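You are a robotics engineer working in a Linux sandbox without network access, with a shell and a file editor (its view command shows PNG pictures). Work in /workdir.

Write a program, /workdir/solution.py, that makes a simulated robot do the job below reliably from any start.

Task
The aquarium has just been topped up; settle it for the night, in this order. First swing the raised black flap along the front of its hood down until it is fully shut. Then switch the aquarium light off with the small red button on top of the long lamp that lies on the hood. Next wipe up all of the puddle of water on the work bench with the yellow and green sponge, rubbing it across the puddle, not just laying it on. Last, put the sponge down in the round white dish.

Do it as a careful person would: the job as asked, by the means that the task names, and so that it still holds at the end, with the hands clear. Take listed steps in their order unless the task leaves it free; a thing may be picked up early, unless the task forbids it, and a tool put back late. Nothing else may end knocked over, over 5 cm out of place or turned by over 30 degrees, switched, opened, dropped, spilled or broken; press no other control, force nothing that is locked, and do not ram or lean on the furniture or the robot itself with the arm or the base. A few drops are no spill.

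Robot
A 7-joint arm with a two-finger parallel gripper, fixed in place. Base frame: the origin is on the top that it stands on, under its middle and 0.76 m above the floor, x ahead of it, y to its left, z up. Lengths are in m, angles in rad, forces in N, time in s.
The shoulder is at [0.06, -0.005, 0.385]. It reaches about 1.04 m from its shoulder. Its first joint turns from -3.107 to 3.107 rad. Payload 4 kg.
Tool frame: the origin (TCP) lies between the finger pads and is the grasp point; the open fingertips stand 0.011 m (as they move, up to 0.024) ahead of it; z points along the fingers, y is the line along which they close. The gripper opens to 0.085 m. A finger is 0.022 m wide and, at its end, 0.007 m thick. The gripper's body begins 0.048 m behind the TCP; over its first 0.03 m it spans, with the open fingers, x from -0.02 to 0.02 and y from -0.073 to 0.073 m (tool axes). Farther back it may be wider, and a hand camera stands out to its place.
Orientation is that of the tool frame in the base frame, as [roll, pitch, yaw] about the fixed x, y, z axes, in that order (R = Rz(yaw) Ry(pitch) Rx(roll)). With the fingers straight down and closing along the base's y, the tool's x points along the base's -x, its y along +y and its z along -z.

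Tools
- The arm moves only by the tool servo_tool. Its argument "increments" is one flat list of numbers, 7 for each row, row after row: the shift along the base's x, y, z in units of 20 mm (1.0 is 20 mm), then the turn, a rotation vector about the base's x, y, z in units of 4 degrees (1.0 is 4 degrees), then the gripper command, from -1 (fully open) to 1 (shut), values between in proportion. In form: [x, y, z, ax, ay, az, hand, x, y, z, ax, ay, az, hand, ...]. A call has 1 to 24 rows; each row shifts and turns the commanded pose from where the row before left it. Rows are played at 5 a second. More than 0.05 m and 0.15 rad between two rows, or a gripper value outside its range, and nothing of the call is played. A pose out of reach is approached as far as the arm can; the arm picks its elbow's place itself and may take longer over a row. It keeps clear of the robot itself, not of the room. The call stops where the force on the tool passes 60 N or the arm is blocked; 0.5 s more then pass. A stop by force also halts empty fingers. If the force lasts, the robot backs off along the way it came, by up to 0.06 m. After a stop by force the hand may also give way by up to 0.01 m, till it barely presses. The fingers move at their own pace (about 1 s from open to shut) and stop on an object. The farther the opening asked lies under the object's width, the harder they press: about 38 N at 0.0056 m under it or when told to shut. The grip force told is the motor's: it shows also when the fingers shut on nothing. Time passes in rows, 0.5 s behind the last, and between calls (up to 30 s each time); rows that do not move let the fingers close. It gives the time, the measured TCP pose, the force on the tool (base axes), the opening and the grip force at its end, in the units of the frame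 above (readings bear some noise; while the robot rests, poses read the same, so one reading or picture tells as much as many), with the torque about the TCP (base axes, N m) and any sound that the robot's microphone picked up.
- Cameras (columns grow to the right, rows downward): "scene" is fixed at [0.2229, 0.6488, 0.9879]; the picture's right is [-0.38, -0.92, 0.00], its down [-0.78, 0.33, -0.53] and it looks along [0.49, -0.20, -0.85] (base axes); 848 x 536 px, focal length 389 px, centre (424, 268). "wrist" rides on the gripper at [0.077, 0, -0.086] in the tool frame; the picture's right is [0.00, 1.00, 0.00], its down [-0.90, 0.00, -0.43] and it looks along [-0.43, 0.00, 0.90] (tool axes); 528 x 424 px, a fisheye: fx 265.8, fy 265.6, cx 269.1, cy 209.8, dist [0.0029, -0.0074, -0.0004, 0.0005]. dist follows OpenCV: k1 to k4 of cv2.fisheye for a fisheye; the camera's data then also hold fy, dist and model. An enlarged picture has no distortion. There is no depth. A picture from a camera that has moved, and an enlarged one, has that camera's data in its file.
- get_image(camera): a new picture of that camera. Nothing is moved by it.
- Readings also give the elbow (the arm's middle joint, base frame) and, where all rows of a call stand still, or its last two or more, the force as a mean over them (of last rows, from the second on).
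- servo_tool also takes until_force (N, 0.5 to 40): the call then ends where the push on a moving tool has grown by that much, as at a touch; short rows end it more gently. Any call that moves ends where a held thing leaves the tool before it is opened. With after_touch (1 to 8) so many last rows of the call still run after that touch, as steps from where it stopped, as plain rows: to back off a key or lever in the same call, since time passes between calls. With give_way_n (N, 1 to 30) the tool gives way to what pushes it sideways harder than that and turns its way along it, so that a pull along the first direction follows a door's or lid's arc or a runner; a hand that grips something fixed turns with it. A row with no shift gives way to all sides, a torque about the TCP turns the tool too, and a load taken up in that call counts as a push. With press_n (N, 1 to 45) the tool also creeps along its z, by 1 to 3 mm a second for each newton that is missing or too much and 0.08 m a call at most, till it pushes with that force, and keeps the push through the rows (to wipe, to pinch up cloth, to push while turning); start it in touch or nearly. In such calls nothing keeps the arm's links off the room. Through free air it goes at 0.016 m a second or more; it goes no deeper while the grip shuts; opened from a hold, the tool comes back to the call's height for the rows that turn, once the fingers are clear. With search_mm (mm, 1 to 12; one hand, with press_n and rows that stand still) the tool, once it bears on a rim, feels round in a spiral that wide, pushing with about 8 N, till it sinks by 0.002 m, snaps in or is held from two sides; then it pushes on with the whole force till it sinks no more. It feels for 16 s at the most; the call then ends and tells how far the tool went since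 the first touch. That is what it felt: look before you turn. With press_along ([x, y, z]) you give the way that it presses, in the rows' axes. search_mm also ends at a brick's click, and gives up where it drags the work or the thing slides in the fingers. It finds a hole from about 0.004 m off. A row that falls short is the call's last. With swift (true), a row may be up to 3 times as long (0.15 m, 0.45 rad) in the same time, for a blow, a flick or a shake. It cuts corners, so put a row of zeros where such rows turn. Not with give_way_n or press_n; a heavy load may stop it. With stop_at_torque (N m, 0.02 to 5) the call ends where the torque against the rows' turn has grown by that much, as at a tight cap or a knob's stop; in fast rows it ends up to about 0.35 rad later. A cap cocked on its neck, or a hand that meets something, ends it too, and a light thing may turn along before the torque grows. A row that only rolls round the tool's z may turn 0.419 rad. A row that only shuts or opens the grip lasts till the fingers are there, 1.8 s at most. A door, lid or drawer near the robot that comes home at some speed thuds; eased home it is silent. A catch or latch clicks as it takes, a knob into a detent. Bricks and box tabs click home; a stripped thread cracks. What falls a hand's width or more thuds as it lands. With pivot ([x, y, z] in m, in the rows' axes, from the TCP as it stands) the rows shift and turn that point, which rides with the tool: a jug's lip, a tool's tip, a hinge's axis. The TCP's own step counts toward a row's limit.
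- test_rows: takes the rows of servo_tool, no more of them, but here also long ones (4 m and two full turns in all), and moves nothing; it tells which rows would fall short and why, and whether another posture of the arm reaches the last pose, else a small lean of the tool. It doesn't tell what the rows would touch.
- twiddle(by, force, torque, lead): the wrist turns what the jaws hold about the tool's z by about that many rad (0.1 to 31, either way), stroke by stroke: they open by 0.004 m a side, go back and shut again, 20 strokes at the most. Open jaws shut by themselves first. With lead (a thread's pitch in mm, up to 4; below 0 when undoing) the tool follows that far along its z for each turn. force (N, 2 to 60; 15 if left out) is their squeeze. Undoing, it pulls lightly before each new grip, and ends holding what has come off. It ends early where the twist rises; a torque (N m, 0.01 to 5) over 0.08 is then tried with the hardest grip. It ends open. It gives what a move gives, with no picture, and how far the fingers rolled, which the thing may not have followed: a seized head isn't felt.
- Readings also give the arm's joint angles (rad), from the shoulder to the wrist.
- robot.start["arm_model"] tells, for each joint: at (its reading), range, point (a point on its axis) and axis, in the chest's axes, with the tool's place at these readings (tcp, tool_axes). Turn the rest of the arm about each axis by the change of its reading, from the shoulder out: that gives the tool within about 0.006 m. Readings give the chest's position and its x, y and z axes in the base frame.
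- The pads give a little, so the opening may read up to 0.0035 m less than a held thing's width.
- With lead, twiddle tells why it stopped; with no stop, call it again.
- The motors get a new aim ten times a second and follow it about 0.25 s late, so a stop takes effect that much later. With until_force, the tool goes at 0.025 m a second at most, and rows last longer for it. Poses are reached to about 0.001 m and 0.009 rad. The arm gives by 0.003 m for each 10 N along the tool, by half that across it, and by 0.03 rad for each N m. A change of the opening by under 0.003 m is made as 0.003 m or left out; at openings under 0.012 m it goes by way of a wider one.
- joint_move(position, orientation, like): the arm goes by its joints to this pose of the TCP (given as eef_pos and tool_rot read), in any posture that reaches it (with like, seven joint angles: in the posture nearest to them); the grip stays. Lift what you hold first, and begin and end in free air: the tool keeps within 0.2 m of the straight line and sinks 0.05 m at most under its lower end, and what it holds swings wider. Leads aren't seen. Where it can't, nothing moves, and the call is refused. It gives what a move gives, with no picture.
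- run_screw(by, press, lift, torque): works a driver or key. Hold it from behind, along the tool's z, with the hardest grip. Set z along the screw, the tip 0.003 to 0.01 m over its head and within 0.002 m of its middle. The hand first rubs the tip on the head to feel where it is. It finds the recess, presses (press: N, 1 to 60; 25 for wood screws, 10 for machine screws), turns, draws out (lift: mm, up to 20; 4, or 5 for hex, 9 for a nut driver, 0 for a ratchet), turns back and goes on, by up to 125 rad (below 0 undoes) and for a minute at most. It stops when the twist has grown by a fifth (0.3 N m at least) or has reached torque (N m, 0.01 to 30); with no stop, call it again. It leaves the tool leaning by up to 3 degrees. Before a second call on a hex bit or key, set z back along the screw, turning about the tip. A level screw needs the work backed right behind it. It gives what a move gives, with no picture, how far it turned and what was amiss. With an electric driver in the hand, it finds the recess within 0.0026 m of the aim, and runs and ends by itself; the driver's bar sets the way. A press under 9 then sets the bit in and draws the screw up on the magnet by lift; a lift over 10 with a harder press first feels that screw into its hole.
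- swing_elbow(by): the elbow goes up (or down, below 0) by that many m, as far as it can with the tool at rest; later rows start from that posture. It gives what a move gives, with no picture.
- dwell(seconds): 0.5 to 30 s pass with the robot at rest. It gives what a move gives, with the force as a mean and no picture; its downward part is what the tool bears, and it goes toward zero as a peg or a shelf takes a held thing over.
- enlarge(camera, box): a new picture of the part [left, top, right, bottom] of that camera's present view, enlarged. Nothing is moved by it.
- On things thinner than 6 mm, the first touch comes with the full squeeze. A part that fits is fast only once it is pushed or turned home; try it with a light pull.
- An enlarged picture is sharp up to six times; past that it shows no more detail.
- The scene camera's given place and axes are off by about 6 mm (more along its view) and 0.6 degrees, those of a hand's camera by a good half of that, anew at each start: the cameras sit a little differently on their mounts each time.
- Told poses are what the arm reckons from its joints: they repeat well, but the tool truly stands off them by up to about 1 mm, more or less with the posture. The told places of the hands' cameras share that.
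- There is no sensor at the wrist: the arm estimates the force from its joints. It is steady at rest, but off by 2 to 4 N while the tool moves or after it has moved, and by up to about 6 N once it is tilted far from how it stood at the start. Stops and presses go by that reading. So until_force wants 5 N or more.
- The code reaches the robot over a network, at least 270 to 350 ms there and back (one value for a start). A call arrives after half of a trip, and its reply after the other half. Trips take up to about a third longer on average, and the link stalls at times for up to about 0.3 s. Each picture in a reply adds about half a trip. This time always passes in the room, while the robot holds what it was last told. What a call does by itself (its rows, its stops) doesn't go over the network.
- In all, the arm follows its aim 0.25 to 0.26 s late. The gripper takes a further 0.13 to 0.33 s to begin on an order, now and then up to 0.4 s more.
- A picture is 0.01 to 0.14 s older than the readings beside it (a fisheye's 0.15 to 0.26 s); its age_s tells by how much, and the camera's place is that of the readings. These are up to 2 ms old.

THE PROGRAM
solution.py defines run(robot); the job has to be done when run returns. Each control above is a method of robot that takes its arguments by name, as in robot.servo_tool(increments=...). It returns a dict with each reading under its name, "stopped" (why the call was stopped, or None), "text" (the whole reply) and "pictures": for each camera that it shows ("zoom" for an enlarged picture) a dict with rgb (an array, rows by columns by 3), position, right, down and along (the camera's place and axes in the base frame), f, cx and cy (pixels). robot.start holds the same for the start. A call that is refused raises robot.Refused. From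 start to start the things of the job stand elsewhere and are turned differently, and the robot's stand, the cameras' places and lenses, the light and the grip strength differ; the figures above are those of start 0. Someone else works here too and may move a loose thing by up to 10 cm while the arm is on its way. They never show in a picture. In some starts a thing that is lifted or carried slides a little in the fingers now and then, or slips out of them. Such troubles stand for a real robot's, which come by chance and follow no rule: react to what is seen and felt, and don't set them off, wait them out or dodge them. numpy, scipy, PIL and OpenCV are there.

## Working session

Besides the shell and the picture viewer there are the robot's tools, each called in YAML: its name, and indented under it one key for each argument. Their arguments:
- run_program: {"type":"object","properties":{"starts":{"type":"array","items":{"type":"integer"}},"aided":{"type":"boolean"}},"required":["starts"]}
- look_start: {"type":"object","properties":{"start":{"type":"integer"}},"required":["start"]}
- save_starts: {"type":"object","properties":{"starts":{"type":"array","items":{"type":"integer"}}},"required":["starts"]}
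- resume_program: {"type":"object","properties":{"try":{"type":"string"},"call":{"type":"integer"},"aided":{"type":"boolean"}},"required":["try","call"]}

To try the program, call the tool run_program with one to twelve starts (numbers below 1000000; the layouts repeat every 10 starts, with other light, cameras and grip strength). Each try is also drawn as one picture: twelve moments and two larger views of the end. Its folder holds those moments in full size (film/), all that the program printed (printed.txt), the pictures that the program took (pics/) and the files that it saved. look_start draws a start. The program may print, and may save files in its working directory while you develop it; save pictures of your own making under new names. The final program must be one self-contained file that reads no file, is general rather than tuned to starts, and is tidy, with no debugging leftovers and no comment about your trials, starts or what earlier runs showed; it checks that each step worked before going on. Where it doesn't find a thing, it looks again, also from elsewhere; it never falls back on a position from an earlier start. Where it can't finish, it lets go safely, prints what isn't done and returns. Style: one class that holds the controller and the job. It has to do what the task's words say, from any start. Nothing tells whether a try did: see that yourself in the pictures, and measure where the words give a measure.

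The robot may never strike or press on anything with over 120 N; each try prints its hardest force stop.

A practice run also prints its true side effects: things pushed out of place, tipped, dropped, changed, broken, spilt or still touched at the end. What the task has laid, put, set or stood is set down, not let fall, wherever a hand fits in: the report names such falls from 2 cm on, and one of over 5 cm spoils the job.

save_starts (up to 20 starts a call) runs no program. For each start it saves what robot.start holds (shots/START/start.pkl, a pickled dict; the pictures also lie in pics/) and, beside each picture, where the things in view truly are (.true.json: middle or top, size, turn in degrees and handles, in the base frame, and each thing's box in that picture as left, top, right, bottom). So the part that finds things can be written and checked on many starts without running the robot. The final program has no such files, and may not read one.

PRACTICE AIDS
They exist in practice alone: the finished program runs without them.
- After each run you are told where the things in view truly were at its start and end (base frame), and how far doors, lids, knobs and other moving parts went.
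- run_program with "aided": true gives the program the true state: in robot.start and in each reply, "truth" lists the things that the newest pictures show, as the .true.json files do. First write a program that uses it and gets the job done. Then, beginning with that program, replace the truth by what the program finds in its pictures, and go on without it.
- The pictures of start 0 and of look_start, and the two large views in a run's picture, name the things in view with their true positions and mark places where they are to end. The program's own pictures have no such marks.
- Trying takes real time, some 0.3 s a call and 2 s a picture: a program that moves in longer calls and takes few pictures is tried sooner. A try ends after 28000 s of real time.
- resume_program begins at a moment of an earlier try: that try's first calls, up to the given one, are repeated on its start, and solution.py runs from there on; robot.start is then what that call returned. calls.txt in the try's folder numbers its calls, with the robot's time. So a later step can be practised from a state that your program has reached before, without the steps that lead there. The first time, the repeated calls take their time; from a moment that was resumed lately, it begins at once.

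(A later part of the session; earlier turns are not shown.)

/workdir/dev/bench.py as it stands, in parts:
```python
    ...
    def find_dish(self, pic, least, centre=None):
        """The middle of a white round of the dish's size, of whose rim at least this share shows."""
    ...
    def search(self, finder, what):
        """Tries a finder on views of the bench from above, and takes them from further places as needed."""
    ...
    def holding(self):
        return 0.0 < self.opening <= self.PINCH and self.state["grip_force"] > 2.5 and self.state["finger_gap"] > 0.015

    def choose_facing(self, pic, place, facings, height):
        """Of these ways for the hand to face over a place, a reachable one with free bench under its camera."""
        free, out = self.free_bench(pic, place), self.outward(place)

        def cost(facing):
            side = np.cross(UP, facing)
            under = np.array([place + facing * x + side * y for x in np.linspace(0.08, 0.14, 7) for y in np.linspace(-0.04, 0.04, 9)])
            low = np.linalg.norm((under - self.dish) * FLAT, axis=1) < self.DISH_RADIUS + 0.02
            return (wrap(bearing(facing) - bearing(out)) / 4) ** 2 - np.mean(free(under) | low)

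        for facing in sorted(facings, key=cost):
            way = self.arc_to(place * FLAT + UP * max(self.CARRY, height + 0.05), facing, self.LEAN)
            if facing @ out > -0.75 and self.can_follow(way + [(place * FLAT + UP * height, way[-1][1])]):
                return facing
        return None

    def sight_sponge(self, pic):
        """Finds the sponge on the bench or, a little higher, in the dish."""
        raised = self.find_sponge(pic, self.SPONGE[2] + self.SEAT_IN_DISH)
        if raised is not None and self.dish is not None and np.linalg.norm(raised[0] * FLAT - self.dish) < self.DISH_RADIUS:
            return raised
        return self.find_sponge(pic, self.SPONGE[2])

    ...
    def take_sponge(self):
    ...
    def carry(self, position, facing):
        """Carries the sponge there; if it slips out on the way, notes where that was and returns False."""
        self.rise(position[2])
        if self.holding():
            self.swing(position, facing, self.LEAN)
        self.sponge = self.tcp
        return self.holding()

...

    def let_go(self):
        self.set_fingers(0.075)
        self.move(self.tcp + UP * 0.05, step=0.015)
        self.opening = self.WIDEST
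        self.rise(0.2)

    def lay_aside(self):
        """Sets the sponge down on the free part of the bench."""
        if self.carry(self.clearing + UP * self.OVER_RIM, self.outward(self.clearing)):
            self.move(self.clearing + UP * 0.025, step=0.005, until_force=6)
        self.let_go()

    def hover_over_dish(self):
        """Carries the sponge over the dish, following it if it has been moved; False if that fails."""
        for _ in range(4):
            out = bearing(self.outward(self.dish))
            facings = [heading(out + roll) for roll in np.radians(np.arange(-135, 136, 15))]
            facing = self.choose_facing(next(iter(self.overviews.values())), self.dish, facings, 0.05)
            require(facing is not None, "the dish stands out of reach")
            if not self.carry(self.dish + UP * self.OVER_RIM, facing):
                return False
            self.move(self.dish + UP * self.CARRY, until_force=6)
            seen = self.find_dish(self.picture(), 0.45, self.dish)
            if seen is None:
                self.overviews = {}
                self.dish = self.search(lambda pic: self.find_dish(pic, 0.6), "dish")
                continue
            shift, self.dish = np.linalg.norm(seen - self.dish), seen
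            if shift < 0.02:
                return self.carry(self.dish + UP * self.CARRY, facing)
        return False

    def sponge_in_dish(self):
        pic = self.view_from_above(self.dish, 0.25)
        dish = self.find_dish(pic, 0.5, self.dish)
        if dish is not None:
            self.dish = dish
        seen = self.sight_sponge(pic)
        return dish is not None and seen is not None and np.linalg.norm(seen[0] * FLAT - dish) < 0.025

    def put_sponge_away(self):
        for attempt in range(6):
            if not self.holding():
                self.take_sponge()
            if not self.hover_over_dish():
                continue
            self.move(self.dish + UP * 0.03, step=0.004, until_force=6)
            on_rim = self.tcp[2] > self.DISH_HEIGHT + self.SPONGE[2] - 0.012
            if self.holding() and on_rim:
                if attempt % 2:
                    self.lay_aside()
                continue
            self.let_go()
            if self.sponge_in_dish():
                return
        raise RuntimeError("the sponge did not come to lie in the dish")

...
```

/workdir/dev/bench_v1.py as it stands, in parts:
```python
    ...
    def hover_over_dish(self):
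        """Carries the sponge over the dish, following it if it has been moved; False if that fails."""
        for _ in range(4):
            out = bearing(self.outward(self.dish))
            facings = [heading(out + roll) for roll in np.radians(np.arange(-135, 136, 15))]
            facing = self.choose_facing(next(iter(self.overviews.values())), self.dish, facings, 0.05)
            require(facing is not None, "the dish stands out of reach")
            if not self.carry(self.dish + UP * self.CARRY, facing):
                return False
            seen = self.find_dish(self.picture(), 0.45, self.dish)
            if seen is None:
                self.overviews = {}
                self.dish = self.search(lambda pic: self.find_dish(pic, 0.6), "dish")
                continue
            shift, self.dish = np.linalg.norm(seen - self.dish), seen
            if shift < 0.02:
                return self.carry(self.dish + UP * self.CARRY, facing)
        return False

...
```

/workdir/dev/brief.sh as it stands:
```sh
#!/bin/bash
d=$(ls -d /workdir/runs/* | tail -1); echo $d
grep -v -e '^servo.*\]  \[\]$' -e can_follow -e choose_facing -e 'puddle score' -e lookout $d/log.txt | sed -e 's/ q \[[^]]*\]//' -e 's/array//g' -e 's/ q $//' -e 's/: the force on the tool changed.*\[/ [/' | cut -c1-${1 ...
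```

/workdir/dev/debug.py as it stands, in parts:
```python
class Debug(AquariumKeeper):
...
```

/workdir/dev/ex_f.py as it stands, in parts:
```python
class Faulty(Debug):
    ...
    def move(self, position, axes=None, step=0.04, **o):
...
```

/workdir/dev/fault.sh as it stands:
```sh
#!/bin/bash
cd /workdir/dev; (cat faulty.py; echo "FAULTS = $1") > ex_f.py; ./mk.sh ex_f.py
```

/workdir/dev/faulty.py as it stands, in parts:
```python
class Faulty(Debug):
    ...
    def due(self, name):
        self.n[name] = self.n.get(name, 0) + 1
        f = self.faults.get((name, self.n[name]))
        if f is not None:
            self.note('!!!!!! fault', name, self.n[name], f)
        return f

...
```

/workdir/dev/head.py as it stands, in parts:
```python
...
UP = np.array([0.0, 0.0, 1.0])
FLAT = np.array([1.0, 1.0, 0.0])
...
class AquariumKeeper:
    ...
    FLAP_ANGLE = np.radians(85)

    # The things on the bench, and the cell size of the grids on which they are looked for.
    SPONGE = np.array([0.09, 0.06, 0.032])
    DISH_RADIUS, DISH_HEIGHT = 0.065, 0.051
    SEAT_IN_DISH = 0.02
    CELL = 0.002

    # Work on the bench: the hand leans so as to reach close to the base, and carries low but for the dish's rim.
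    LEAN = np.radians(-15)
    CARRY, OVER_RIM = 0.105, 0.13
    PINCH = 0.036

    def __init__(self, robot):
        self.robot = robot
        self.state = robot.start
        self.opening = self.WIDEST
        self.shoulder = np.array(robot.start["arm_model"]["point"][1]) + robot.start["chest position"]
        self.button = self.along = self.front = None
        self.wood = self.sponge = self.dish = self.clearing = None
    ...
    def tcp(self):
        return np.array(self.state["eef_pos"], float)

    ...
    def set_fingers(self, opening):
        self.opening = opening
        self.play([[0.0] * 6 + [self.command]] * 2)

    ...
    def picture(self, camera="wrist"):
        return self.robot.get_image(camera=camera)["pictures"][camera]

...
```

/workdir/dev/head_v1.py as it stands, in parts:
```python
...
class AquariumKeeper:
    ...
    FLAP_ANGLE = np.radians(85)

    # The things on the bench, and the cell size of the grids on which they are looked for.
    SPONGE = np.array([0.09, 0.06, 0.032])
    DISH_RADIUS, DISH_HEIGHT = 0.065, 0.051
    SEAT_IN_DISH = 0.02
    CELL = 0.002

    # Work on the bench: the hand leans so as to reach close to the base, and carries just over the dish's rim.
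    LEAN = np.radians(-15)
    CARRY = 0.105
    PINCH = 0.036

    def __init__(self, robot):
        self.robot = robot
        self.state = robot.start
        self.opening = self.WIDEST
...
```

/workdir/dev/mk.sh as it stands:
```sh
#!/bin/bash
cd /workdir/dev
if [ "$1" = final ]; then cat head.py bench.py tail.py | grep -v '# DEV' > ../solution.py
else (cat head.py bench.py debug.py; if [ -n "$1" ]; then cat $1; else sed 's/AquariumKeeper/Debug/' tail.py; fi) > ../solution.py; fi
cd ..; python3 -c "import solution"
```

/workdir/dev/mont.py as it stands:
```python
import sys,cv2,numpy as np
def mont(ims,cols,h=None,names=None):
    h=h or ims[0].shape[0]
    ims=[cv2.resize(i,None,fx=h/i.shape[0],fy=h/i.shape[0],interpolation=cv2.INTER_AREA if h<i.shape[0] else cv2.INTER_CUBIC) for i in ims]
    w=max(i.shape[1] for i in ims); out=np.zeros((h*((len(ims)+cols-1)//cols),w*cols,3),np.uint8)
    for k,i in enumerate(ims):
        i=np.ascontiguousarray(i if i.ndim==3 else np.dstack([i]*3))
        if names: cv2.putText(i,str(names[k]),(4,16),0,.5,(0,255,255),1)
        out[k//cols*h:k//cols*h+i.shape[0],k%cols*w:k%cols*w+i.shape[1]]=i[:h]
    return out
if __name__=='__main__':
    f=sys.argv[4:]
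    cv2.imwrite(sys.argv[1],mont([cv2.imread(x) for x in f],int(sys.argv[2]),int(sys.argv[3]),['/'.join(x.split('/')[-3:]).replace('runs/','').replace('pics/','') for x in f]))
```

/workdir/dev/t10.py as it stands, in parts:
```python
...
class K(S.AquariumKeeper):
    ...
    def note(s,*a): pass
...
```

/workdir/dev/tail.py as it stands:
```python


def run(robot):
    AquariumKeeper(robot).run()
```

View /workdir/v/a.png

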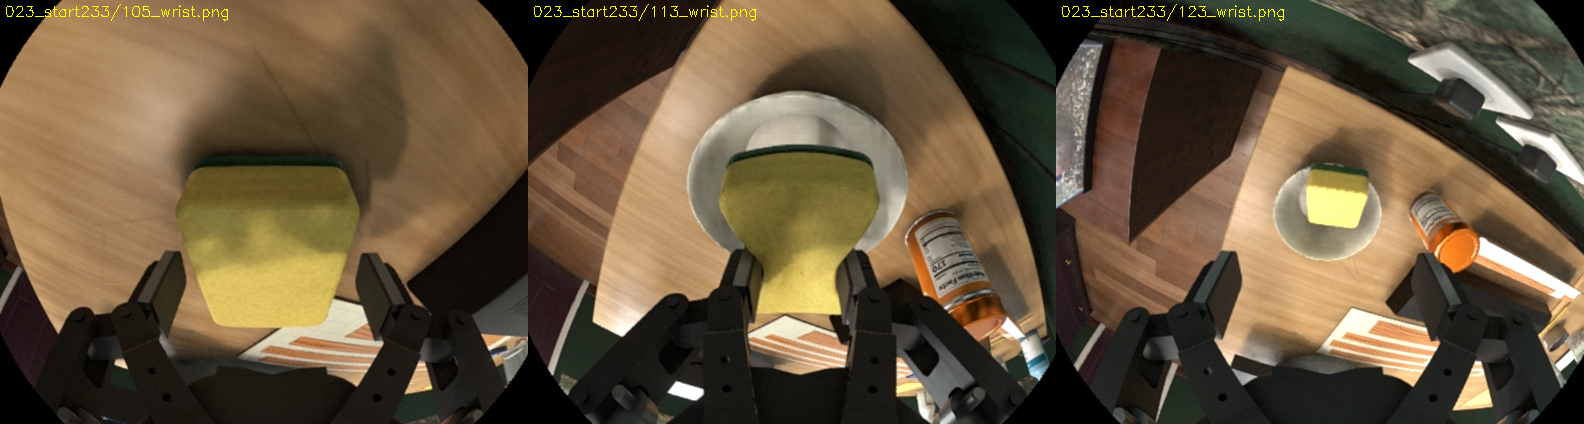

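```bash
cd /workdir; python3 - <<'E'
b=open('dev/bench.py').read()
def sub(s,a,c):
    assert s.count(a)==1,(s.count(a),a); return s.replace(a,c)
b=sub(b,'''            self.move(self.dish + UP * 0.03, step=0.004, until_force=6)
            on_rim = self.tcp[2] > self.DISH_HEIGHT + self.SPONGE[2] - 0.012
            if self.holding() and on_rim:
                if attempt % 2:
                    self.lay_aside()
                continue
            self.let_go()
            if self.sponge_in_dish():
                return
''','''            if self.lower_into_dish():
                self.let_go()
                if self.sponge_in_dish():
                    return
            elif attempt % 2:
                self.lay_aside()
''')
b=sub(b,'''    def sponge_in_dish(self):''','''    def lower_into_dish(self):
        """Lowers the sponge till it bears; False if it bears on the rim or the dish is no longer under it."""
        self.move(self.dish + UP * 0.03, step=0.004, until_force=6)
        seen = self.find_dish(self.picture(), 0.45, self.dish)
        centred = seen is None or np.linalg.norm(seen - self.dish) < 0.02
        self.note('   low: off', None if seen is None else np.linalg.norm(seen - self.dish))  # DEV
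        return centred and self.tcp[2] < self.DISH_HEIGHT + self.SPONGE[2] - 0.012

    def sponge_in_dish(self):''')
open('dev/bench.py','w').write(b)
E
for r in runs/019_* runs/018_*; do tail -5 $r/log.txt | python3 -c "
import sys,re,numpy as np
t=sys.stdin.read(); d=re.search(r'find_dish -> \[\s*(\S+)\s+(\S+)',t).groups(); s=re.search(r'find_sponge -> \(array\(\[\s*(\S+?)\s*,\s*(\S+?)\s*,',t).groups()
print(round(1000*np.hypot(float(d[0])-float(s[0]),float(d[1])-float(s[1])),1),end=' ')"; done
dev/fault.sh "{('seat',1):(0.04,0.02,0),('carry',7):1.0}"
```

```text
2.3 1.7 3.2 2.3 0.9 2.0 1.9 1.6 2.0 1.8 1.2 2.7 1.9 2.8 2.4 1.7 
```

resume_program:
  try: "019_start233"
  call: 36

```text
start 233: the program ran to its end; ended at 184 s after 63 calls; force stops 0; side effects: sponge on the floor; sponge was dropped, not set down; picture: runs/024_start233/film.png
truly, at the start (base frame, m): feeding flap middle [0.362, 0.827, 0.373], turned to 85.0 degrees (shut 0.0, open 100.0); strip light button middle [0.44, 0.661, 0.385], slid to -0.0 (shut 0.0, open 0.003); sponge middle [0.312, 0.132, 0.016]; plastic dish middle [0.47, 0.19, 0.025], turned -90.0 degrees; red goldfish middle [0.331, 0.665, 0.302], turned 94.0 degrees
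truly, at the end (base frame, m): feeding flap middle [0.326, 0.827, 0.332], turned to -0.0 degrees (shut 0.0, open 100.0); strip light button middle [0.44, 0.661, 0.385], slid to -0.0 (shut 0.0, open 0.003); sponge middle [0.349, 0.262, -0.744]; plastic dish middle [0.452, 0.174, 0.025], turned -79.0 degrees
truly, parts that move: feeding flap turns from 0 (shut) to 100 (open) degrees: 85 at the start, -0 to 85 on the way, -0 at the end; strip light button slides from 0 (shut) to 3 (open) mm: -0 at the start, -0 to -0 on the way, -0 at the end
Could not put the sponge in the dish: the sponge was not found.
Not done: put the sponge in the dish.
```

```bash
cd /workdir; dev/brief.sh | tail -n +18
```

```text
== water_left -> [] t 120.5
== wipe_puddle -> None t 120.5
   dish score 0.6959192156791687
== find_dish -> [0.4726 0.1907 0. ] t 127.1
!!!!!! fault seat 1 (0.04, 0.02, 0)
== hover_over_dish -> True t 129.8
servo 19 {'until_force': 6} t 133.6 p [0.5119, 0.2106, 0.0571] F [1.2, 2.2, 2.9] gap 0.0374 7.1 stopped in row 15 []
   dish score 0.32590368390083313
== find_dish -> None t 133.6
   low: off None
   dish score 0.7352439761161804
== find_dish -> [0.4546 0.1747 0. ] t 141.2
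== find_sponge -> None t 141.2
== find_sponge -> None t 141.2
== sponge_in_dish -> False t 141.2
== find_sponge -> None t 144.2
== find_sponge -> None t 144.2
servo 11 {} t 148.0 p [0.2153, 0.3682, 0.4508] F [-0.3, 1.1, 0.5] gap 0.0851 0.1  ['heard: thud, thud']
== find_sponge -> None t 148.0
== find_sponge -> None t 148.0
== find_sponge -> None t 150.5
== find_sponge -> None t 150.5
== find_sponge -> None t 155.5
== find_sponge -> None t 155.5
== find_sponge -> None t 159.7
== find_sponge -> None t 159.7
== find_sponge -> None t 163.0
== find_sponge -> None t 163.0
== find_sponge -> None t 168.4
== find_sponge -> None t 168.4
== find_sponge -> None t 180.8
== find_sponge -> None t 180.8
```

```bash
cd /workdir; P=runs/024_start233/pics; ls $P/*.png | tail -14 | xargs -n1 basename | tr '\n' ' '; python3 dev/mont.py v/a.png 3 424 $(ls $P/*_wrist.png | tail -10 | head -3); grep -A12 'low: off' runs/024_start233/log.txt | cut -c1-130
```

```text
064_wrist.png 070_wrist.png 086_wrist.png 092_wrist.png 097_wrist.png 103_wrist.png 106_wrist.png 108_wrist.png 111_wrist.png 113_wrist.png 116_wrist.png 118_wrist.png 121_wrist.png 125_wrist.png    low: off None
servo 2 {} t 135.9 p [0.5123, 0.2109, 0.0562] F [0.5, 1.3, 0.8] gap 0.0756 0.1 q [ 0.59  1.06  0.22  1.36 -0.16  0.99  0.35]  []
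servo 4 {} t 137.5 p [0.5116, 0.2105, 0.106] F [-0.3, 1.1, 1.7] gap 0.0756 0.0 q [ 0.59  0.98  0.22  1.37 -0.14  1.07  0.35]  []
servo 3 {} t 139.7 p [0.5117, 0.2103, 0.2] F [-0.1, 0.6, 1.3] gap 0.0851 0.1 q [ 0.59  0.83  0.23  1.32 -0.1   1.26  0.34]  []
servo 3 {} t 141.2 p [0.5125, 0.2109, 0.2498] F [-0.3, -0.8, -0.1] gap 0.0851 0.0 q [ 0.61  0.6   0.28  1.57 -0.18  1.    0.16]  [
   dish score 0.7352439761161804
== find_dish -> [0.4546 0.1747 0. ] t 141.2 q 
== find_sponge -> None t 141.2 q 
== find_sponge -> None t 141.2 q 
== sponge_in_dish -> False t 141.2 q 
servo 2 {} t 143.0 p [0.513, 0.2108, 0.2496] F [0.0, -0.4, -0.2] gap 0.0851 0.1 q [ 0.61  0.61  0.28  1.56 -0.19  1.    0.15]  []
servo 2 {} t 144.2 p [0.4734, 0.1912, 0.2501] F [0.4, 1.7, 0.7] gap 0.0851 0.0 q [ 0.64  0.52  0.3   1.73 -0.19  0.92  0.18]  []
== find_sponge -> None t 144.2 q 
```

View /workdir/v/a.png

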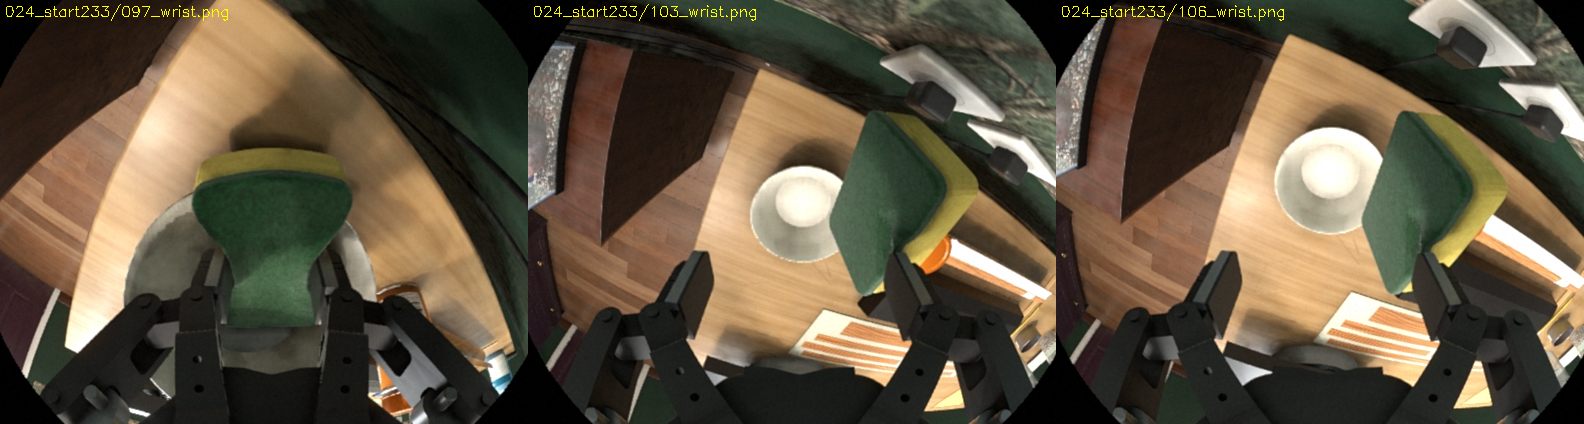

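```bash
cd /workdir; python3 - <<'E'
import cv2,numpy as np
P='runs/024_start233/pics/'
ims=[]
for n,x in (('070',180),('086',180),('092',180),('097',180),('103',290)):
    im=cv2.imread(P+n+'_wrist.png')[190:340,x:x+180].astype(np.float32)
    im=255*(im/255)**0.6
    ims.append(cv2.resize(im.astype(np.uint8),None,fx=2.6,fy=2.6,interpolation=cv2.INTER_CUBIC))
ims.append(np.zeros_like(ims[0]))
cv2.imwrite('v/a.png',np.vstack([np.hstack(ims[:3]),np.hstack(ims[3:])]))
E
```

```text
(no output)
```

View /workdir/v/a.png

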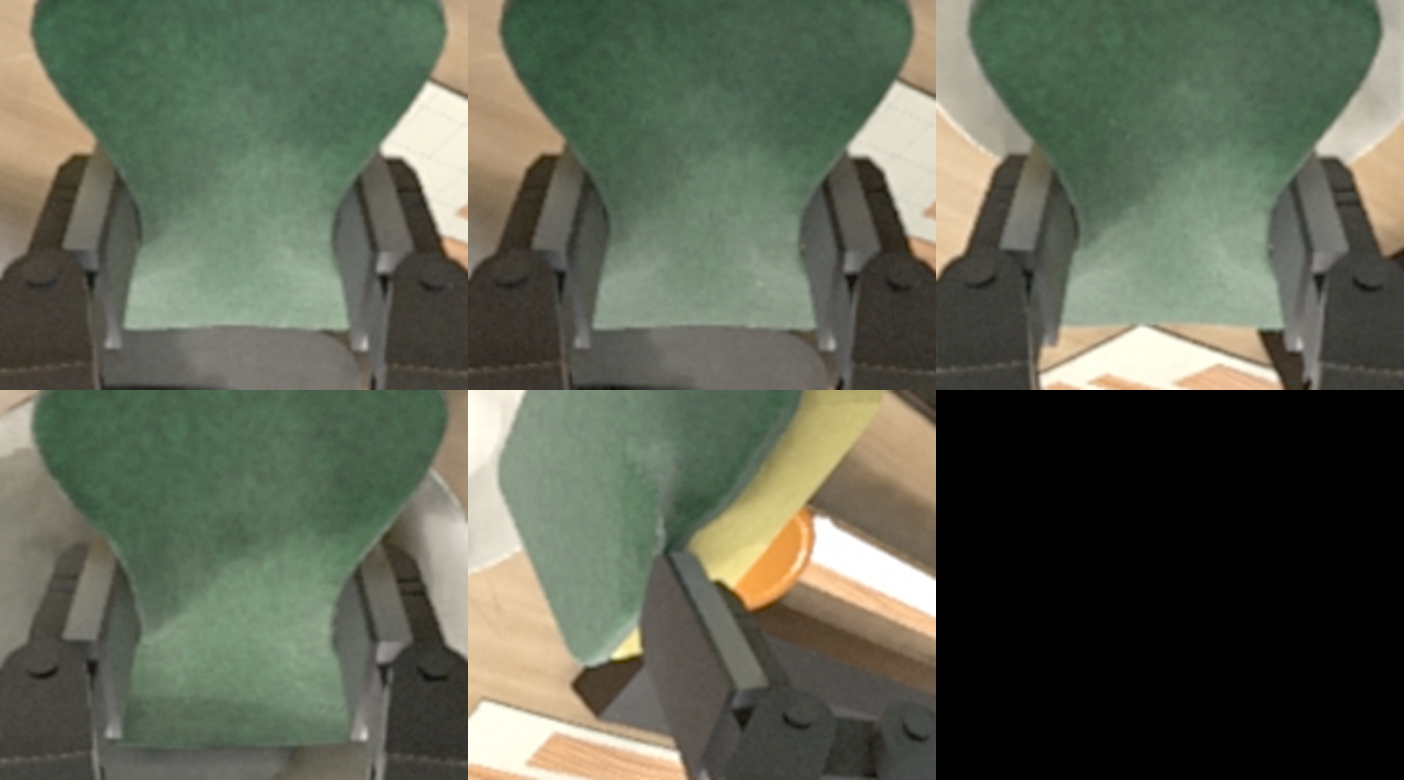

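```bash
cd /workdir; grep -n -e '13[3-9]\.[0-9] s' runs/024_start233/calls.txt; cat > dev/ex6.py <<'E'


def run(robot):
    robot.start.setdefault("arm_model", {'point': [[0, 0, 0], [0.06, 0, 0]]})
    robot.start.setdefault("chest position", np.array([0, 0, 0.385]))
    k = Debug(robot); k.shoulder = np.array([0.06, 0, 0.385]); k.opening = 0.075
    p0 = k.tcp - UP * 0.05
    k.picture()
    k.move(p0 + UP * 0.02, step=0.005, until_force=6); k.picture()
    k.set_fingers(k.WIDEST); k.picture()
    k.set_fingers(k.PINCH); k.picture()
    k.set_fingers(k.WIDEST); k.picture()
    k.move(p0 + UP * 0.05, step=0.015); k.picture()
E
dev/mk.sh ex6.py
```

```text
74:74 133.6 s servo_tool
75:75 133.9 s get_image
76:76 135.9 s servo_tool
77:77 137.5 s servo_tool
78:78 139.7 s servo_tool
```

resume_program:
  try: "024_start233"
  call: 77

```text
start 233: the program ran to its end; ended at 150 s after 11 calls; force stops 0; side effects: none; picture: runs/025_start233/film.png
truly, at the start (base frame, m): feeding flap middle [0.362, 0.827, 0.373], turned to 85.0 degrees (shut 0.0, open 100.0); strip light button middle [0.44, 0.661, 0.385], slid to -0.0 (shut 0.0, open 0.003); sponge middle [0.312, 0.132, 0.016]; plastic dish middle [0.47, 0.19, 0.025], turned -90.0 degrees; red goldfish middle [0.331, 0.665, 0.302], turned 94.0 degrees
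truly, at the end (base frame, m): feeding flap middle [0.326, 0.827, 0.332], turned to -0.0 degrees (shut 0.0, open 100.0); strip light button middle [0.44, 0.661, 0.385], slid to -0.0 (shut 0.0, open 0.003); sponge middle [0.544, 0.23, 0.047]; plastic dish middle [0.449, 0.174, 0.025], turned -76.0 degrees; strip light plug middle [0.638, 0.15, 0.14], turned -90.0 degrees; lid middle [0.5, 0.04, 0.104], turned -90.0 degrees; fish flakes middle [0.5, 0.04, 0.055], turned -90.0 degrees; filter plug middle [0.638, 0.04, 0.14], turned -90.0 degrees; postcard middle [0.65, 0.35, 0.414], turned -90.0 degrees
truly, parts that move: feeding flap turns from 0 (shut) to 100 (open) degrees: 85 at the start, -0 to 85 on the way, -0 at the end; strip light button slides from 0 (shut) to 3 (open) mm: -0 at the start, -0 to -0 on the way, -0 at the end
```

```bash
cd /workdir; d=$(ls -d runs/* | tail -1); python3 dev/mont.py v/a.png 3 340 $(ls $d/pics/*_wrist.png | tail -6); cut -c1-120 $d/log.txt
```

```text
servo 6 {'until_force': 6} t 140.1 p [0.5118, 0.2102, 0.0765] F [-0.3, 0.0, 1.6] gap 0.0756 0.0 q [ 0.58  1.03  0.22  1.
servo 2 {} t 142.1 p [0.5119, 0.2103, 0.0769] F [-0.2, -0.3, 1.6] gap 0.0851 0.0 q [ 0.58  1.03  0.22  1.37 -0.14  1.02 
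servo 2 {} t 144.7 p [0.5119, 0.2102, 0.0769] F [-0.2, -0.1, 1.6] gap 0.0364 0.0 q [ 0.58  1.03  0.22  1.37 -0.14  1.02 
servo 2 {} t 147.4 p [0.5119, 0.2102, 0.0769] F [-0.1, -0.2, 1.7] gap 0.0851 0.1 q [ 0.58  1.03  0.22  1.37 -0.14  1.02 
servo 2 {} t 149.1 p [0.5111, 0.2108, 0.1052] F [-0.7, -0.2, 0.3] gap 0.0851 0.1 q [ 0.59  0.98  0.22  1.37 -0.13  1.06 
```

View /workdir/v/a.png

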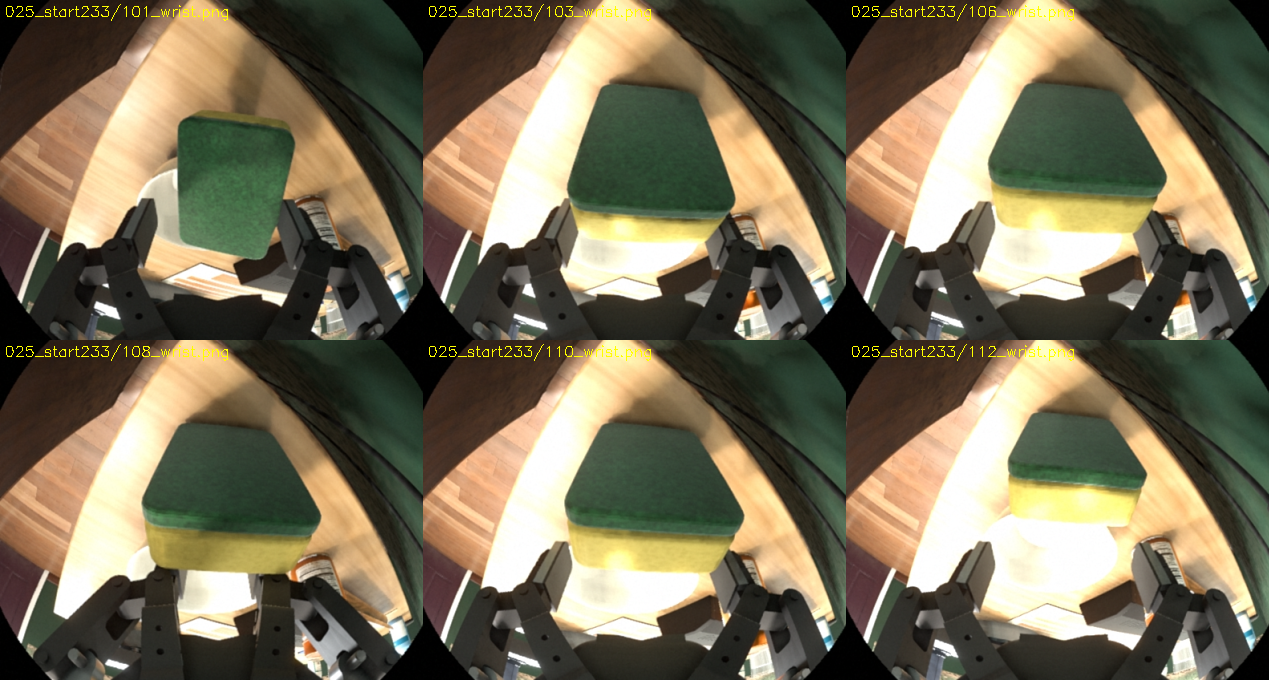

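```bash
cd /workdir; python3 - <<'E'
b=open('dev/bench.py').read()
def sub(s,a,c):
    assert s.count(a)==1,(s.count(a),a); return s.replace(a,c)
b=sub(b,'''    def let_go(self):
        self.set_fingers(0.075)
        self.move(self.tcp + UP * 0.05, step=0.015)
''','''    def let_go(self):
        """Opens the fingers and lifts off; dips once more if the sponge does not stay behind but clings to one."""
        place = self.tcp
        self.set_fingers(0.075)
        self.move(place + UP * 0.05, step=0.015)
        seen = self.sight_sponge(self.picture())
        self.note('   left behind', None if seen is None else np.linalg.norm((seen[0] - place) * FLAT))  # DEV
        if seen is None or np.linalg.norm((seen[0] - place) * FLAT) > 0.025:
            self.move(place + UP * 0.01, step=0.005, until_force=6)
            self.move(place + UP * 0.05, step=0.015)
''')
b=sub(b,'''    def lower_into_dish(self):
        """Lowers the sponge till it bears; False if it bears on the rim or the dish is no longer under it."""
''','''    def lower_into_dish(self, must_see):
        """Lowers the sponge till it bears; False if it bears on the rim or the dish is no longer under it."""
''')
b=sub(b,"centred = seen is None or np.linalg.norm(seen - self.dish) < 0.02","centred = not must_see if seen is None else np.linalg.norm(seen - self.dish) < 0.02")
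b=sub(b,'''            if self.lower_into_dish():''','''            if self.lower_into_dish(must_see=attempt % 2 == 0):''')
b=sub(b,"np.linalg.norm(seen[0] * FLAT - dish) < 0.025","np.linalg.norm(seen[0] * FLAT - dish) < 0.015")
open('dev/bench.py','w').write(b)
E
dev/fault.sh "{('seat',1):(0.04,0.02,0),('carry',8):1.0}"
```

```text
(no output)
```

resume_program:
  try: "019_start233"
  call: 36

```text
start 233: the program ran to its end; ended at 193 s after 79 calls; force stops 0; side effects: sponge was let fall 4 cm into its place; picture: runs/026_start233/film.png
truly, at the start (base frame, m): feeding flap middle [0.362, 0.827, 0.373], turned to 85.0 degrees (shut 0.0, open 100.0); strip light button middle [0.44, 0.661, 0.385], slid to -0.0 (shut 0.0, open 0.003); sponge middle [0.312, 0.132, 0.016]; plastic dish middle [0.47, 0.19, 0.025], turned -90.0 degrees; red goldfish middle [0.331, 0.665, 0.302], turned 94.0 degrees
truly, at the end (base frame, m): feeding flap middle [0.326, 0.827, 0.332], turned to -0.0 degrees (shut 0.0, open 100.0); strip light button middle [0.44, 0.661, 0.385], slid to -0.0 (shut 0.0, open 0.003); sponge middle [0.481, 0.192, 0.036]; plastic dish middle [0.479, 0.193, 0.025], turned -90.0 degrees; strip light plug middle [0.638, 0.15, 0.14], turned -90.0 degrees; lid middle [0.5, 0.04, 0.104], turned -90.0 degrees; filter plug middle [0.638, 0.04, 0.14], turned -90.0 degrees; fish flakes middle [0.5, 0.04, 0.055], turned -90.0 degrees; postcard middle [0.65, 0.35, 0.414], turned -90.0 degrees
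truly, parts that move: feeding flap turns from 0 (shut) to 100 (open) degrees: 85 at the start, -0 to 85 on the way, -0 at the end; strip light button slides from 0 (shut) to 3 (open) mm: -0 at the start, -0 to -0 on the way, -0 at the end
Flap shut, light off, puddle wiped up, sponge in the dish.
```

```bash
cd /workdir; dev/brief.sh | tail -n +18
```

```text
== water_left -> [] t 120.3
== wipe_puddle -> None t 120.3
   dish score 0.6895289421081543
== find_dish -> [0.4724 0.1917 0. ] t 126.9
!!!!!! fault seat 1 (0.04, 0.02, 0)
== hover_over_dish -> True t 129.7
servo 19 {'until_force': 6} t 133.0 p [0.5129, 0.2122, 0.0656] F [-0.3, 0.8, 4.0] gap 0.0374 6.6 stopped in row 12 []
   dish score 0.5244173407554626
== find_dish -> [0.4144 0.1157 0. ] t 133.0
   low: off 0.13718600511714002
   dish score 0.643592357635498
== find_dish -> [0.4804 0.1977 0. ] t 141.3
   dish score 0.6900815963745117
== find_dish -> [0.4824 0.1957 0. ] t 149.3
!!!!!! fault carry 8 1.0
== hover_over_dish -> False t 156.1
== find_sponge -> (([0.4807, 0.1946, 0.052 ]), ([0.774 , 0.6332, 0. ])) t 161.6
== find_sponge -> (([0.4821, 0.1957, 0.052 ]), ([0.7752, 0.6317, 0. ])) t 164.8
== find_sponge -> (([0.4856, 0.1997, 0.052 ]), ([0.7682, 0.6402, 0. ])) t 169.9
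== close_in_on_sponge -> True t 169.9
== take_sponge -> None t 174.4
   dish score 0.6644704937934875
== find_dish -> [0.4824 0.1937 0. ] t 178.6
== hover_over_dish -> True t 180.1
servo 19 {'until_force': 6} t 184.2 p [0.4834, 0.1942, 0.0477] F [0.2, -0.3, 4.1] gap 0.0374 7.1 stopped in row 17 []
   dish score 0.5328373908996582
== find_dish -> [0.4844 0.1957 0. ] t 184.2
   low: off 0.002828427124746428
== find_sponge -> (([0.4831, 0.1934, 0.052 ]), ([0.7593, 0.6508, 0. ])) t 188.1
   left behind 0.0008563293837643109
   dish score 0.8938923478126526
== find_dish -> [0.4824 0.1937 0. ] t 192.4
== find_sponge -> (([0.4807, 0.1919, 0.052 ]), ([0.7593, 0.6508, 0. ])) t 192.4
== sponge_in_dish -> True t 192.4
== put_sponge_away -> None t 192.4
```

```bash
cd /workdir; python3 - <<'E'
h=open('dev/head.py').read(); b=open('dev/bench.py').read()
def sub(s,a,c):
    assert s.count(a)==1,(s.count(a),a); return s.replace(a,c)
h=sub(h,"and carries low but for the dish's rim.","and carries just over the dish's rim.")
h=sub(h,"    CARRY, OVER_RIM = 0.105, 0.13\n","    CARRY = 0.112\n")
b=sub(b,'''            if not self.carry(self.dish + UP * self.OVER_RIM, facing):
                return False
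            self.move(self.dish + UP * self.CARRY, until_force=6)
''','''            if not self.carry(self.dish + UP * self.CARRY, facing):
                return False
''')
b=b.replace('self.OVER_RIM','self.CARRY')
i=b.index('    def lower_into_dish'); j=b.index('    def sponge_in_dish')
b=b[:i]+'''    def lower_into_dish(self, look):
        """Lowers the sponge till it bears; False if it bears on the rim or the dish is no longer seen round it."""
        self.move(self.dish + UP * 0.03, step=0.004, until_force=6)
        seen = self.find_dish(self.picture(), 0.35, self.dish) if look else self.dish
        centred = seen is not None and np.linalg.norm(seen - self.dish) < 0.02
        self.note('   low: off', None if seen is None else np.linalg.norm(seen - self.dish))  # DEV
        return centred and self.tcp[2] < self.DISH_HEIGHT + self.SPONGE[2] - 0.012

'''+b[j:]
b=sub(b,'''        for attempt in range(6):
            if not self.holding():
                self.take_sponge()
            if not self.hover_over_dish():''','''        for first_go in (True, False) * 3:
            if not self.holding():
                self.take_sponge()
            if not self.hover_over_dish():''')
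b=sub(b,"must_see=attempt % 2 == 0","look=first_go")
b=sub(b,"elif attempt % 2:","elif not first_go:")
open('dev/head.py','w').write(h); open('dev/bench.py','w').write(b)
E
sed -n '/def let_go/,$p' dev/bench.py; dev/fault.sh "{('seat',1):(0.0,0.065,0),('seat',2):(0.055,0.0,0),('carry',1):0.2}"
```

```text
    def let_go(self):
        """Opens the fingers and lifts off; dips once more if the sponge does not stay behind but clings to one."""
        place = self.tcp
        self.set_fingers(0.075)
        self.move(place + UP * 0.05, step=0.015)
        seen = self.sight_sponge(self.picture())
        self.note('   left behind', None if seen is None else np.linalg.norm((seen[0] - place) * FLAT))  # DEV
        if seen is None or np.linalg.norm((seen[0] - place) * FLAT) > 0.025:
            self.move(place + UP * 0.01, step=0.005, until_force=6)
            self.move(place + UP * 0.05, step=0.015)
        self.opening = self.WIDEST
        self.rise(0.2)

    def lay_aside(self):
        """Sets the sponge down on the free part of the bench."""
        if self.carry(self.clearing + UP * self.CARRY, self.outward(self.clearing)):
            self.move(self.clearing + UP * 0.025, step=0.005, until_force=6)
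        self.let_go()

    def hover_over_dish(self):
        """Carries the sponge over the dish, following it if it has been moved; False if that fails."""
        for _ in range(4):
            out = bearing(self.outward(self.dish))
            facings = [heading(out + roll) for roll in np.radians(np.arange(-135, 136, 15))]
            facing = self.choose_facing(next(iter(self.overviews.values())), self.dish, facings, 0.05)
            require(facing is not None, "the dish stands out of reach")
            if not self.carry(self.dish + UP * self.CARRY, facing):
                return False
            seen = self.find_dish(self.picture(), 0.45, self.dish)
            if seen is None:
                self.overviews = {}
                self.dish = self.search(lambda pic: self.find_dish(pic, 0.6), "dish")
                continue
            shift, self.dish = np.linalg.norm(seen - self.dish), seen
            if shift < 0.02:
                return self.carry(self.dish + UP * self.CARRY, facing)
        return False

    def lower_into_dish(self, look):
        """Lowers the sponge till it bears; False if it bears on the rim or the dish is no longer seen round it."""
        self.move(self.dish + UP * 0.03, step=0.004, until_force=6)
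        seen = self.find_dish(self.picture(), 0.35, self.dish) if look else self.dish
        centred = seen is not None and np.linalg.norm(seen - self.dish) < 0.02
        self.note('   low: off', None if seen is None else np.linalg.norm(seen - self.dish))  # DEV
        return centred and self.tcp[2] < self.DISH_HEIGHT + self.SPONGE[2] - 0.012

    def sponge_in_dish(self):
        pic = self.view_from_above(self.dish, 0.25)
        dish = self.find_dish(pic, 0.5, self.dish)
        if dish is not None:
            self.dish = dish
        seen = self.sight_sponge(pic)
        return dish is not None and seen is not None and np.linalg.norm(seen[0] * FLAT - dish) < 0.015

    def put_sponge_away(self):
        for first_go in (True, False) * 3:
            if not self.holding():
                self.take_sponge()
            if not self.hover_over_dish():
                continue
            if self.lower_into_dish(look=first_go):
                self.let_go()
                if self.sponge_in_dish():
                    return
            elif not first_go:
                self.lay_aside()
        raise RuntimeError("the sponge did not come to lie in the dish")

    # ------------------------------------------------------------------ the job

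    def stand_down(self):
        """Sets down what the hand holds and lifts the hand clear; True if that put the sponge in the dish."""
        try:
            if self.holding():
                self.put_sponge_away()
                return True
        except (RuntimeError, self.robot.Refused):
            if self.holding():
                self.lay_aside()
        self.move(self.tcp + UP * 0.08)
        return False

    def run(self):
        steps = [("shut the flap", self.shut_flap), ("switch the light off", self.switch_light_off),
                 ("wipe up the puddle", self.wipe_puddle), ("put the sponge in the dish", self.put_sponge_away)]
        while steps:
            try:
                steps[0][1]()
            except (RuntimeError, self.robot.Refused) as trouble:
                print(f"Could not {steps[0][0]}: {trouble}.")
                if self.stand_down():
                    steps.pop()
                break
            steps.pop(0)
        if steps:
            print(f"Not done: {', '.join(name for name, _ in steps)}.")
        else:
            print("Flap shut, light off, puddle wiped up, sponge in the dish.")
```

resume_program:
  try: "019_start244"
  call: 36

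```text
start 244: the program ran to its end; ended at 225 s after 95 calls; force stops 0; side effects: none; picture: runs/027_start244/film.png
truly, at the start (base frame, m): feeding flap middle [0.877, -0.362, 0.373], turned to 85.0 degrees (shut 0.0, open 100.0); strip light button middle [0.711, -0.44, 0.385], slid to -0.0 (shut 0.0, open 0.003); sponge middle [0.175, -0.314, 0.016]; plastic dish middle [0.297, -0.469, 0.025], turned 86.0 degrees; postcard middle [0.4, -0.65, 0.414], turned 180.0 degrees
truly, at the end (base frame, m): feeding flap middle [0.877, -0.326, 0.332], turned to -0.0 degrees (shut 0.0, open 100.0); strip light button middle [0.711, -0.441, 0.385], slid to -0.0 (shut 0.0, open 0.003); sponge middle [0.28, -0.475, 0.035]; plastic dish middle [0.281, -0.472, 0.025], turned 88.0 degrees; strip light plug middle [0.2, -0.638, 0.14], turned 180.0 degrees; lid middle [0.09, -0.5, 0.104], turned 180.0 degrees; postcard middle [0.4, -0.65, 0.414], turned 180.0 degrees; filter plug middle [0.09, -0.638, 0.14], turned 180.0 degrees; fish flakes middle [0.09, -0.5, 0.055], turned 180.0 degrees
truly, parts that move: feeding flap turns from 0 (shut) to 100 (open) degrees: 85 at the start, -0 to 85 on the way, -0 at the end; strip light button slides from 0 (shut) to 3 (open) mm: -0 at the start, -0 to 1.8 on the way, -0 at the end; filter button slides from 0 (shut) to 3 (open) mm: -0 at the start, -0 to -0 on the way, -0 at the end
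Flap shut, light off, puddle wiped up, sponge in the dish.
```

```bash
cd /workdir; dev/brief.sh | sed -n '/wipe_puddle/,$p'
```

```text
== wipe_puddle -> None t 149.4
   dish score 0.6370876431465149
== find_dish -> [ 0.2968 -0.4718 0. ] t 154.4
!!!!!! fault seat 1 (0.0, 0.065, 0)
== hover_over_dish -> True t 157.7
servo 21 {'until_force': 6} t 160.4 p [0.2963, -0.4073, 0.0859] F [0.4, 0.4, 2.6] gap 0.038 8.7 stopped in row 9 []
   dish score 0.5731829404830933
== find_dish -> [ 0.2948 -0.4708 0. ] t 160.4
   low: off 0.06403124237432838
   dish score 0.7152389287948608
== find_dish -> [ 0.2968 -0.4708 0. ] t 163.9
   dish score 0.7018300890922546
== find_dish -> [ 0.2968 -0.4728 0. ] t 166.2
!!!!!! fault seat 2 (0.055, 0.0, 0)
== hover_over_dish -> True t 169.1
servo 21 {'until_force': 6} t 173.5 p [0.3523, -0.474, 0.0535] F [1.3, -0.4, 2.4] gap 0.038 7.7 stopped in row 17 []
   low: off 0.0
== find_sponge -> (([ 0.366 , -0.4709, 0.052 ]), ([0.9839, 0.1789, 0. ])) t 177.0
   left behind 0.014053850908348734
   dish score 0.42272236943244934
== find_dish -> None t 183.1
== find_sponge -> (([ 0.3587, -0.469 , 0.052 ]), ([0.9864, 0.1644, 0. ])) t 183.1
== sponge_in_dish -> False t 183.1
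== find_sponge -> (([ 0.3587, -0.4695, 0.052 ]), ([0.9874, 0.158 , 0. ])) t 187.1
== find_sponge -> (([ 0.3599, -0.4726, 0.052 ]), ([0.9823, 0.1871, 0. ])) t 192.2
== find_sponge -> None t 197.7
== close_in_on_sponge -> True t 197.7
== take_sponge -> None t 201.9
   dish score 0.7194485068321228
== find_dish -> [ 0.2878 -0.4728 0. ] t 204.8
   dish score 0.6416321396827698
== find_dish -> [ 0.2838 -0.4748 0. ] t 207.8
== hover_over_dish -> True t 209.4
servo 21 {'until_force': 6} t 214.2 p [0.2837, -0.4753, 0.0451] F [-1.1, -1.1, 2.3] gap 0.038 7.4 stopped in row 20 []
   dish score 0.4655599892139435
== find_dish -> [ 0.2778 -0.4768 0. ] t 214.2
   low: off 0.006324555320336553
== find_sponge -> (([ 0.2777, -0.4795, 0.052 ]), ([0.8944, 0.4472, 0. ])) t 218.3
   left behind 0.007307661741007053
   dish score 0.825387179851532
== find_dish -> [ 0.2858 -0.4728 0. ] t 224.7
== find_sponge -> (([ 0.2847, -0.474 , 0.052 ]), ([0.9171, 0.3987, 0. ])) t 224.7
== sponge_in_dish -> True t 224.7
== put_sponge_away -> None t 224.7
```

```bash
cd /workdir; python3 - <<'E'
f=open('dev/faulty.py').read()
f=f.replace('''

def run(robot):''','''
    def lower_into_dish(self, look):
        ok = super().lower_into_dish(look)
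        return ok and self.due('rim') is None

    def find_dish(self, pic, least, centre=None):
        if least == 0.45 and self.due('blind') is not None:
            return None
        return super().find_dish(pic, least, centre)

    def water_left(self, *a):
        if self.due('giveup') is not None:
            raise RuntimeError('staged trouble')
        return super().water_left(*a)


def run(robot):''')
open('dev/faulty.py','w').write(f)
E
dev/fault.sh "{('giveup',1):1,('blind',1):1,('rim',1):1,('rim',2):1}"
```

```text
(no output)
```

resume_program:
  try: "019_start266"
  call: 36

```text
start 266: the program ran to its end; ended at 195 s after 78 calls; force stops 0; side effects: none; picture: runs/028_start266/film.png
truly, at the start (base frame, m): feeding flap middle [0.876, 0.365, 0.373], turned to 85.0 degrees (shut 0.0, open 100.0); strip light button middle [0.814, 0.192, 0.385], slid to -0.0 (shut 0.0, open 0.003); sponge middle [0.346, -0.097, 0.016]; plastic dish middle [0.493, -0.162, 0.025], turned -52.0 degrees; book middle [0.285, -0.493, 0.672], turned -135.0 degrees; book middle [0.262, -0.516, 0.68], turned -135.0 degrees; book middle [0.236, -0.542, 0.667], turned -135.0 degrees; book middle [0.209, -0.569, 0.657], turned -135.0 degrees; postcard middle [0.742, -0.176, 0.414], turned -135.0 degrees
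truly, at the end (base frame, m): feeding flap middle [0.85, 0.39, 0.332], turned to -0.0 degrees (shut 0.0, open 100.0); strip light button middle [0.814, 0.192, 0.385], slid to -0.0 (shut 0.0, open 0.003); sponge middle [0.486, -0.162, 0.036]; plastic dish middle [0.488, -0.162, 0.025], turned -53.0 degrees; strip light plug middle [0.593, -0.31, 0.14], turned -135.0 degrees; lid middle [0.417, -0.29, 0.104], turned -135.0 degrees; filter plug middle [0.515, -0.387, 0.14], turned -135.0 degrees; fish flakes middle [0.417, -0.29, 0.055], turned -135.0 degrees; postcard middle [0.742, -0.176, 0.414], turned -135.0 degrees
truly, parts that move: feeding flap turns from 0 (shut) to 100 (open) degrees: 85 at the start, -0 to 85 on the way, -0 at the end; strip light button slides from 0 (shut) to 3 (open) mm: -0 at the start, -0 to 1.9 on the way, -0 at the end
Could not wipe up the puddle: staged trouble.
Not done: wipe up the puddle.
```

```bash
cd /workdir; dev/brief.sh 130 | sed -n '/giveup/,$p'
```

```text
!!!!!! fault giveup 1 1
!!!!!! fault blind 1 1
== find_dish -> None t 123.0
   dish score 0.9247989058494568
== find_dish -> [ 0.4952 -0.1595 0. ] t 129.0
   dish score 0.7210797667503357
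== find_dish -> [ 0.4952 -0.1635 0. ] t 133.6
== hover_over_dish -> True t 135.2
servo 21 {'until_force': 6} t 140.1 p [0.4969, -0.1635, 0.0435] F [0.9, -1.4, 4.5] gap 0.0374 7.6 stopped in row 20 []
   dish score 0.42406171560287476
== find_dish -> [ 0.4972 -0.1635 0. ] t 140.1
   low: off 0.0020000000000001683
!!!!!! fault rim 1 1
   dish score 0.7031829953193665
== find_dish -> [ 0.4932 -0.1635 0. ] t 143.0
== hover_over_dish -> True t 144.5
servo 21 {'until_force': 6} t 149.0 p [0.4939, -0.1634, 0.0486] F [-0.3, -0.8, 2.5] gap 0.0374 7.6 stopped in row 18 []
   low: off 0.0
!!!!!! fault rim 2 1
servo 18 {'until_force': 6} t 157.1 p [0.3217, 0.0747, 0.0384] F [0.0, 0.6, 2.9] gap 0.0381 7.7 stopped in row 17 []
== find_sponge -> (([0.3385, 0.0777, 0.052 ]), ([0.9615, 0.2747, 0. ])) t 160.8
== find_sponge -> (([0.3231, 0.0726, 0.032 ]), ([0.9578, 0.2873, 0. ])) t 160.8
   left behind 0.0024860858004249566
== find_sponge -> (([0.329 , 0.0753, 0.052 ]), ([0.9594, 0.2822, 0. ])) t 165.2
== find_sponge -> (([0.3218, 0.0729, 0.032 ]), ([0.9578, 0.2873, 0. ])) t 165.2
== find_sponge -> (([0.3233, 0.0722, 0.032 ]), ([0.9578, 0.2873, 0. ])) t 167.8
== find_sponge -> (([0.3257, 0.0736, 0.032 ]), ([0.9615, 0.2747, 0. ])) t 172.3
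== close_in_on_sponge -> True t 172.3
== take_sponge -> None t 176.0
   dish score 0.6956347823143005
== find_dish -> [ 0.4912 -0.1635 0. ] t 179.6
== hover_over_dish -> True t 181.8
servo 21 {'until_force': 6} t 186.7 p [0.4912, -0.1625, 0.0423] F [0.0, -0.5, 3.0] gap 0.0381 8.0 stopped in row 20 []
   dish score 0.4174969792366028
== find_dish -> [ 0.4912 -0.1635 0. ] t 186.7
   low: off 2.3551386880256624e-16
== find_sponge -> (([ 0.4874, -0.1642, 0.052 ]), ([-0.9908, 0.1351, 0. ])) t 190.6
   left behind 0.004131852018412298
   dish score 0.8613862991333008
== find_dish -> [ 0.4872 -0.1635 0. ] t 194.0
== find_sponge -> (([ 0.4859, -0.1638, 0.052 ]), ([-0.9923, 0.124 , 0. ])) t 194.0
== sponge_in_dish -> True t 194.0
== put_sponge_away -> None t 194.0
```

```bash
cd /workdir; python3 - <<'E'
h=open('dev/head.py').read(); b=open('dev/bench.py').read()
def sub(s,a,c):
    assert s.count(a)==1,(s.count(a),a); return s.replace(a,c)
b=sub(b,"self.find_dish(self.picture(), 0.35, self.dish)","self.find_dish(self.picture(), 0.3, self.dish)")
b=sub(b,"return 0.0 < self.opening <= self.PINCH and","return self.opening == self.PINCH and")
open('dev/head.py','w').write(h); open('dev/bench.py','w').write(b)
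E
dev/mk.sh final; awk 'length>120{print FILENAME":"NR": "length": "$0}' solution.py; python3 -m pyflakes solution.py 2>&1 | head
```

```text
solution.py:147: 121:             return np.array([bearing(out), np.linalg.norm(out), point[2], wrap(bearing(direction) - bearing(out)), tilt])
solution.py:590: 134:             under = np.array([place + facing * x + side * y for x in np.linspace(0.08, 0.14, 7) for y in np.linspace(-0.04, 0.04, 9)])
solution.py:603: 124:         if raised is not None and self.dish is not None and np.linalg.norm(raised[0] * FLAT - self.dish) < self.DISH_RADIUS:
solution.py:663: 126:         sole = np.array([facing * x + across * y for x in np.linspace(-0.04, 0.04, 7) for y in np.linspace(-0.025, 0.025, 7)])
solution.py:671: 125:             fits = [all(free(lane + way * run + sole).mean() > 0.85 and self.clears_plate(lane + way * run + UP * 0.03, axes)
python3.13: No module named pyflakes
```

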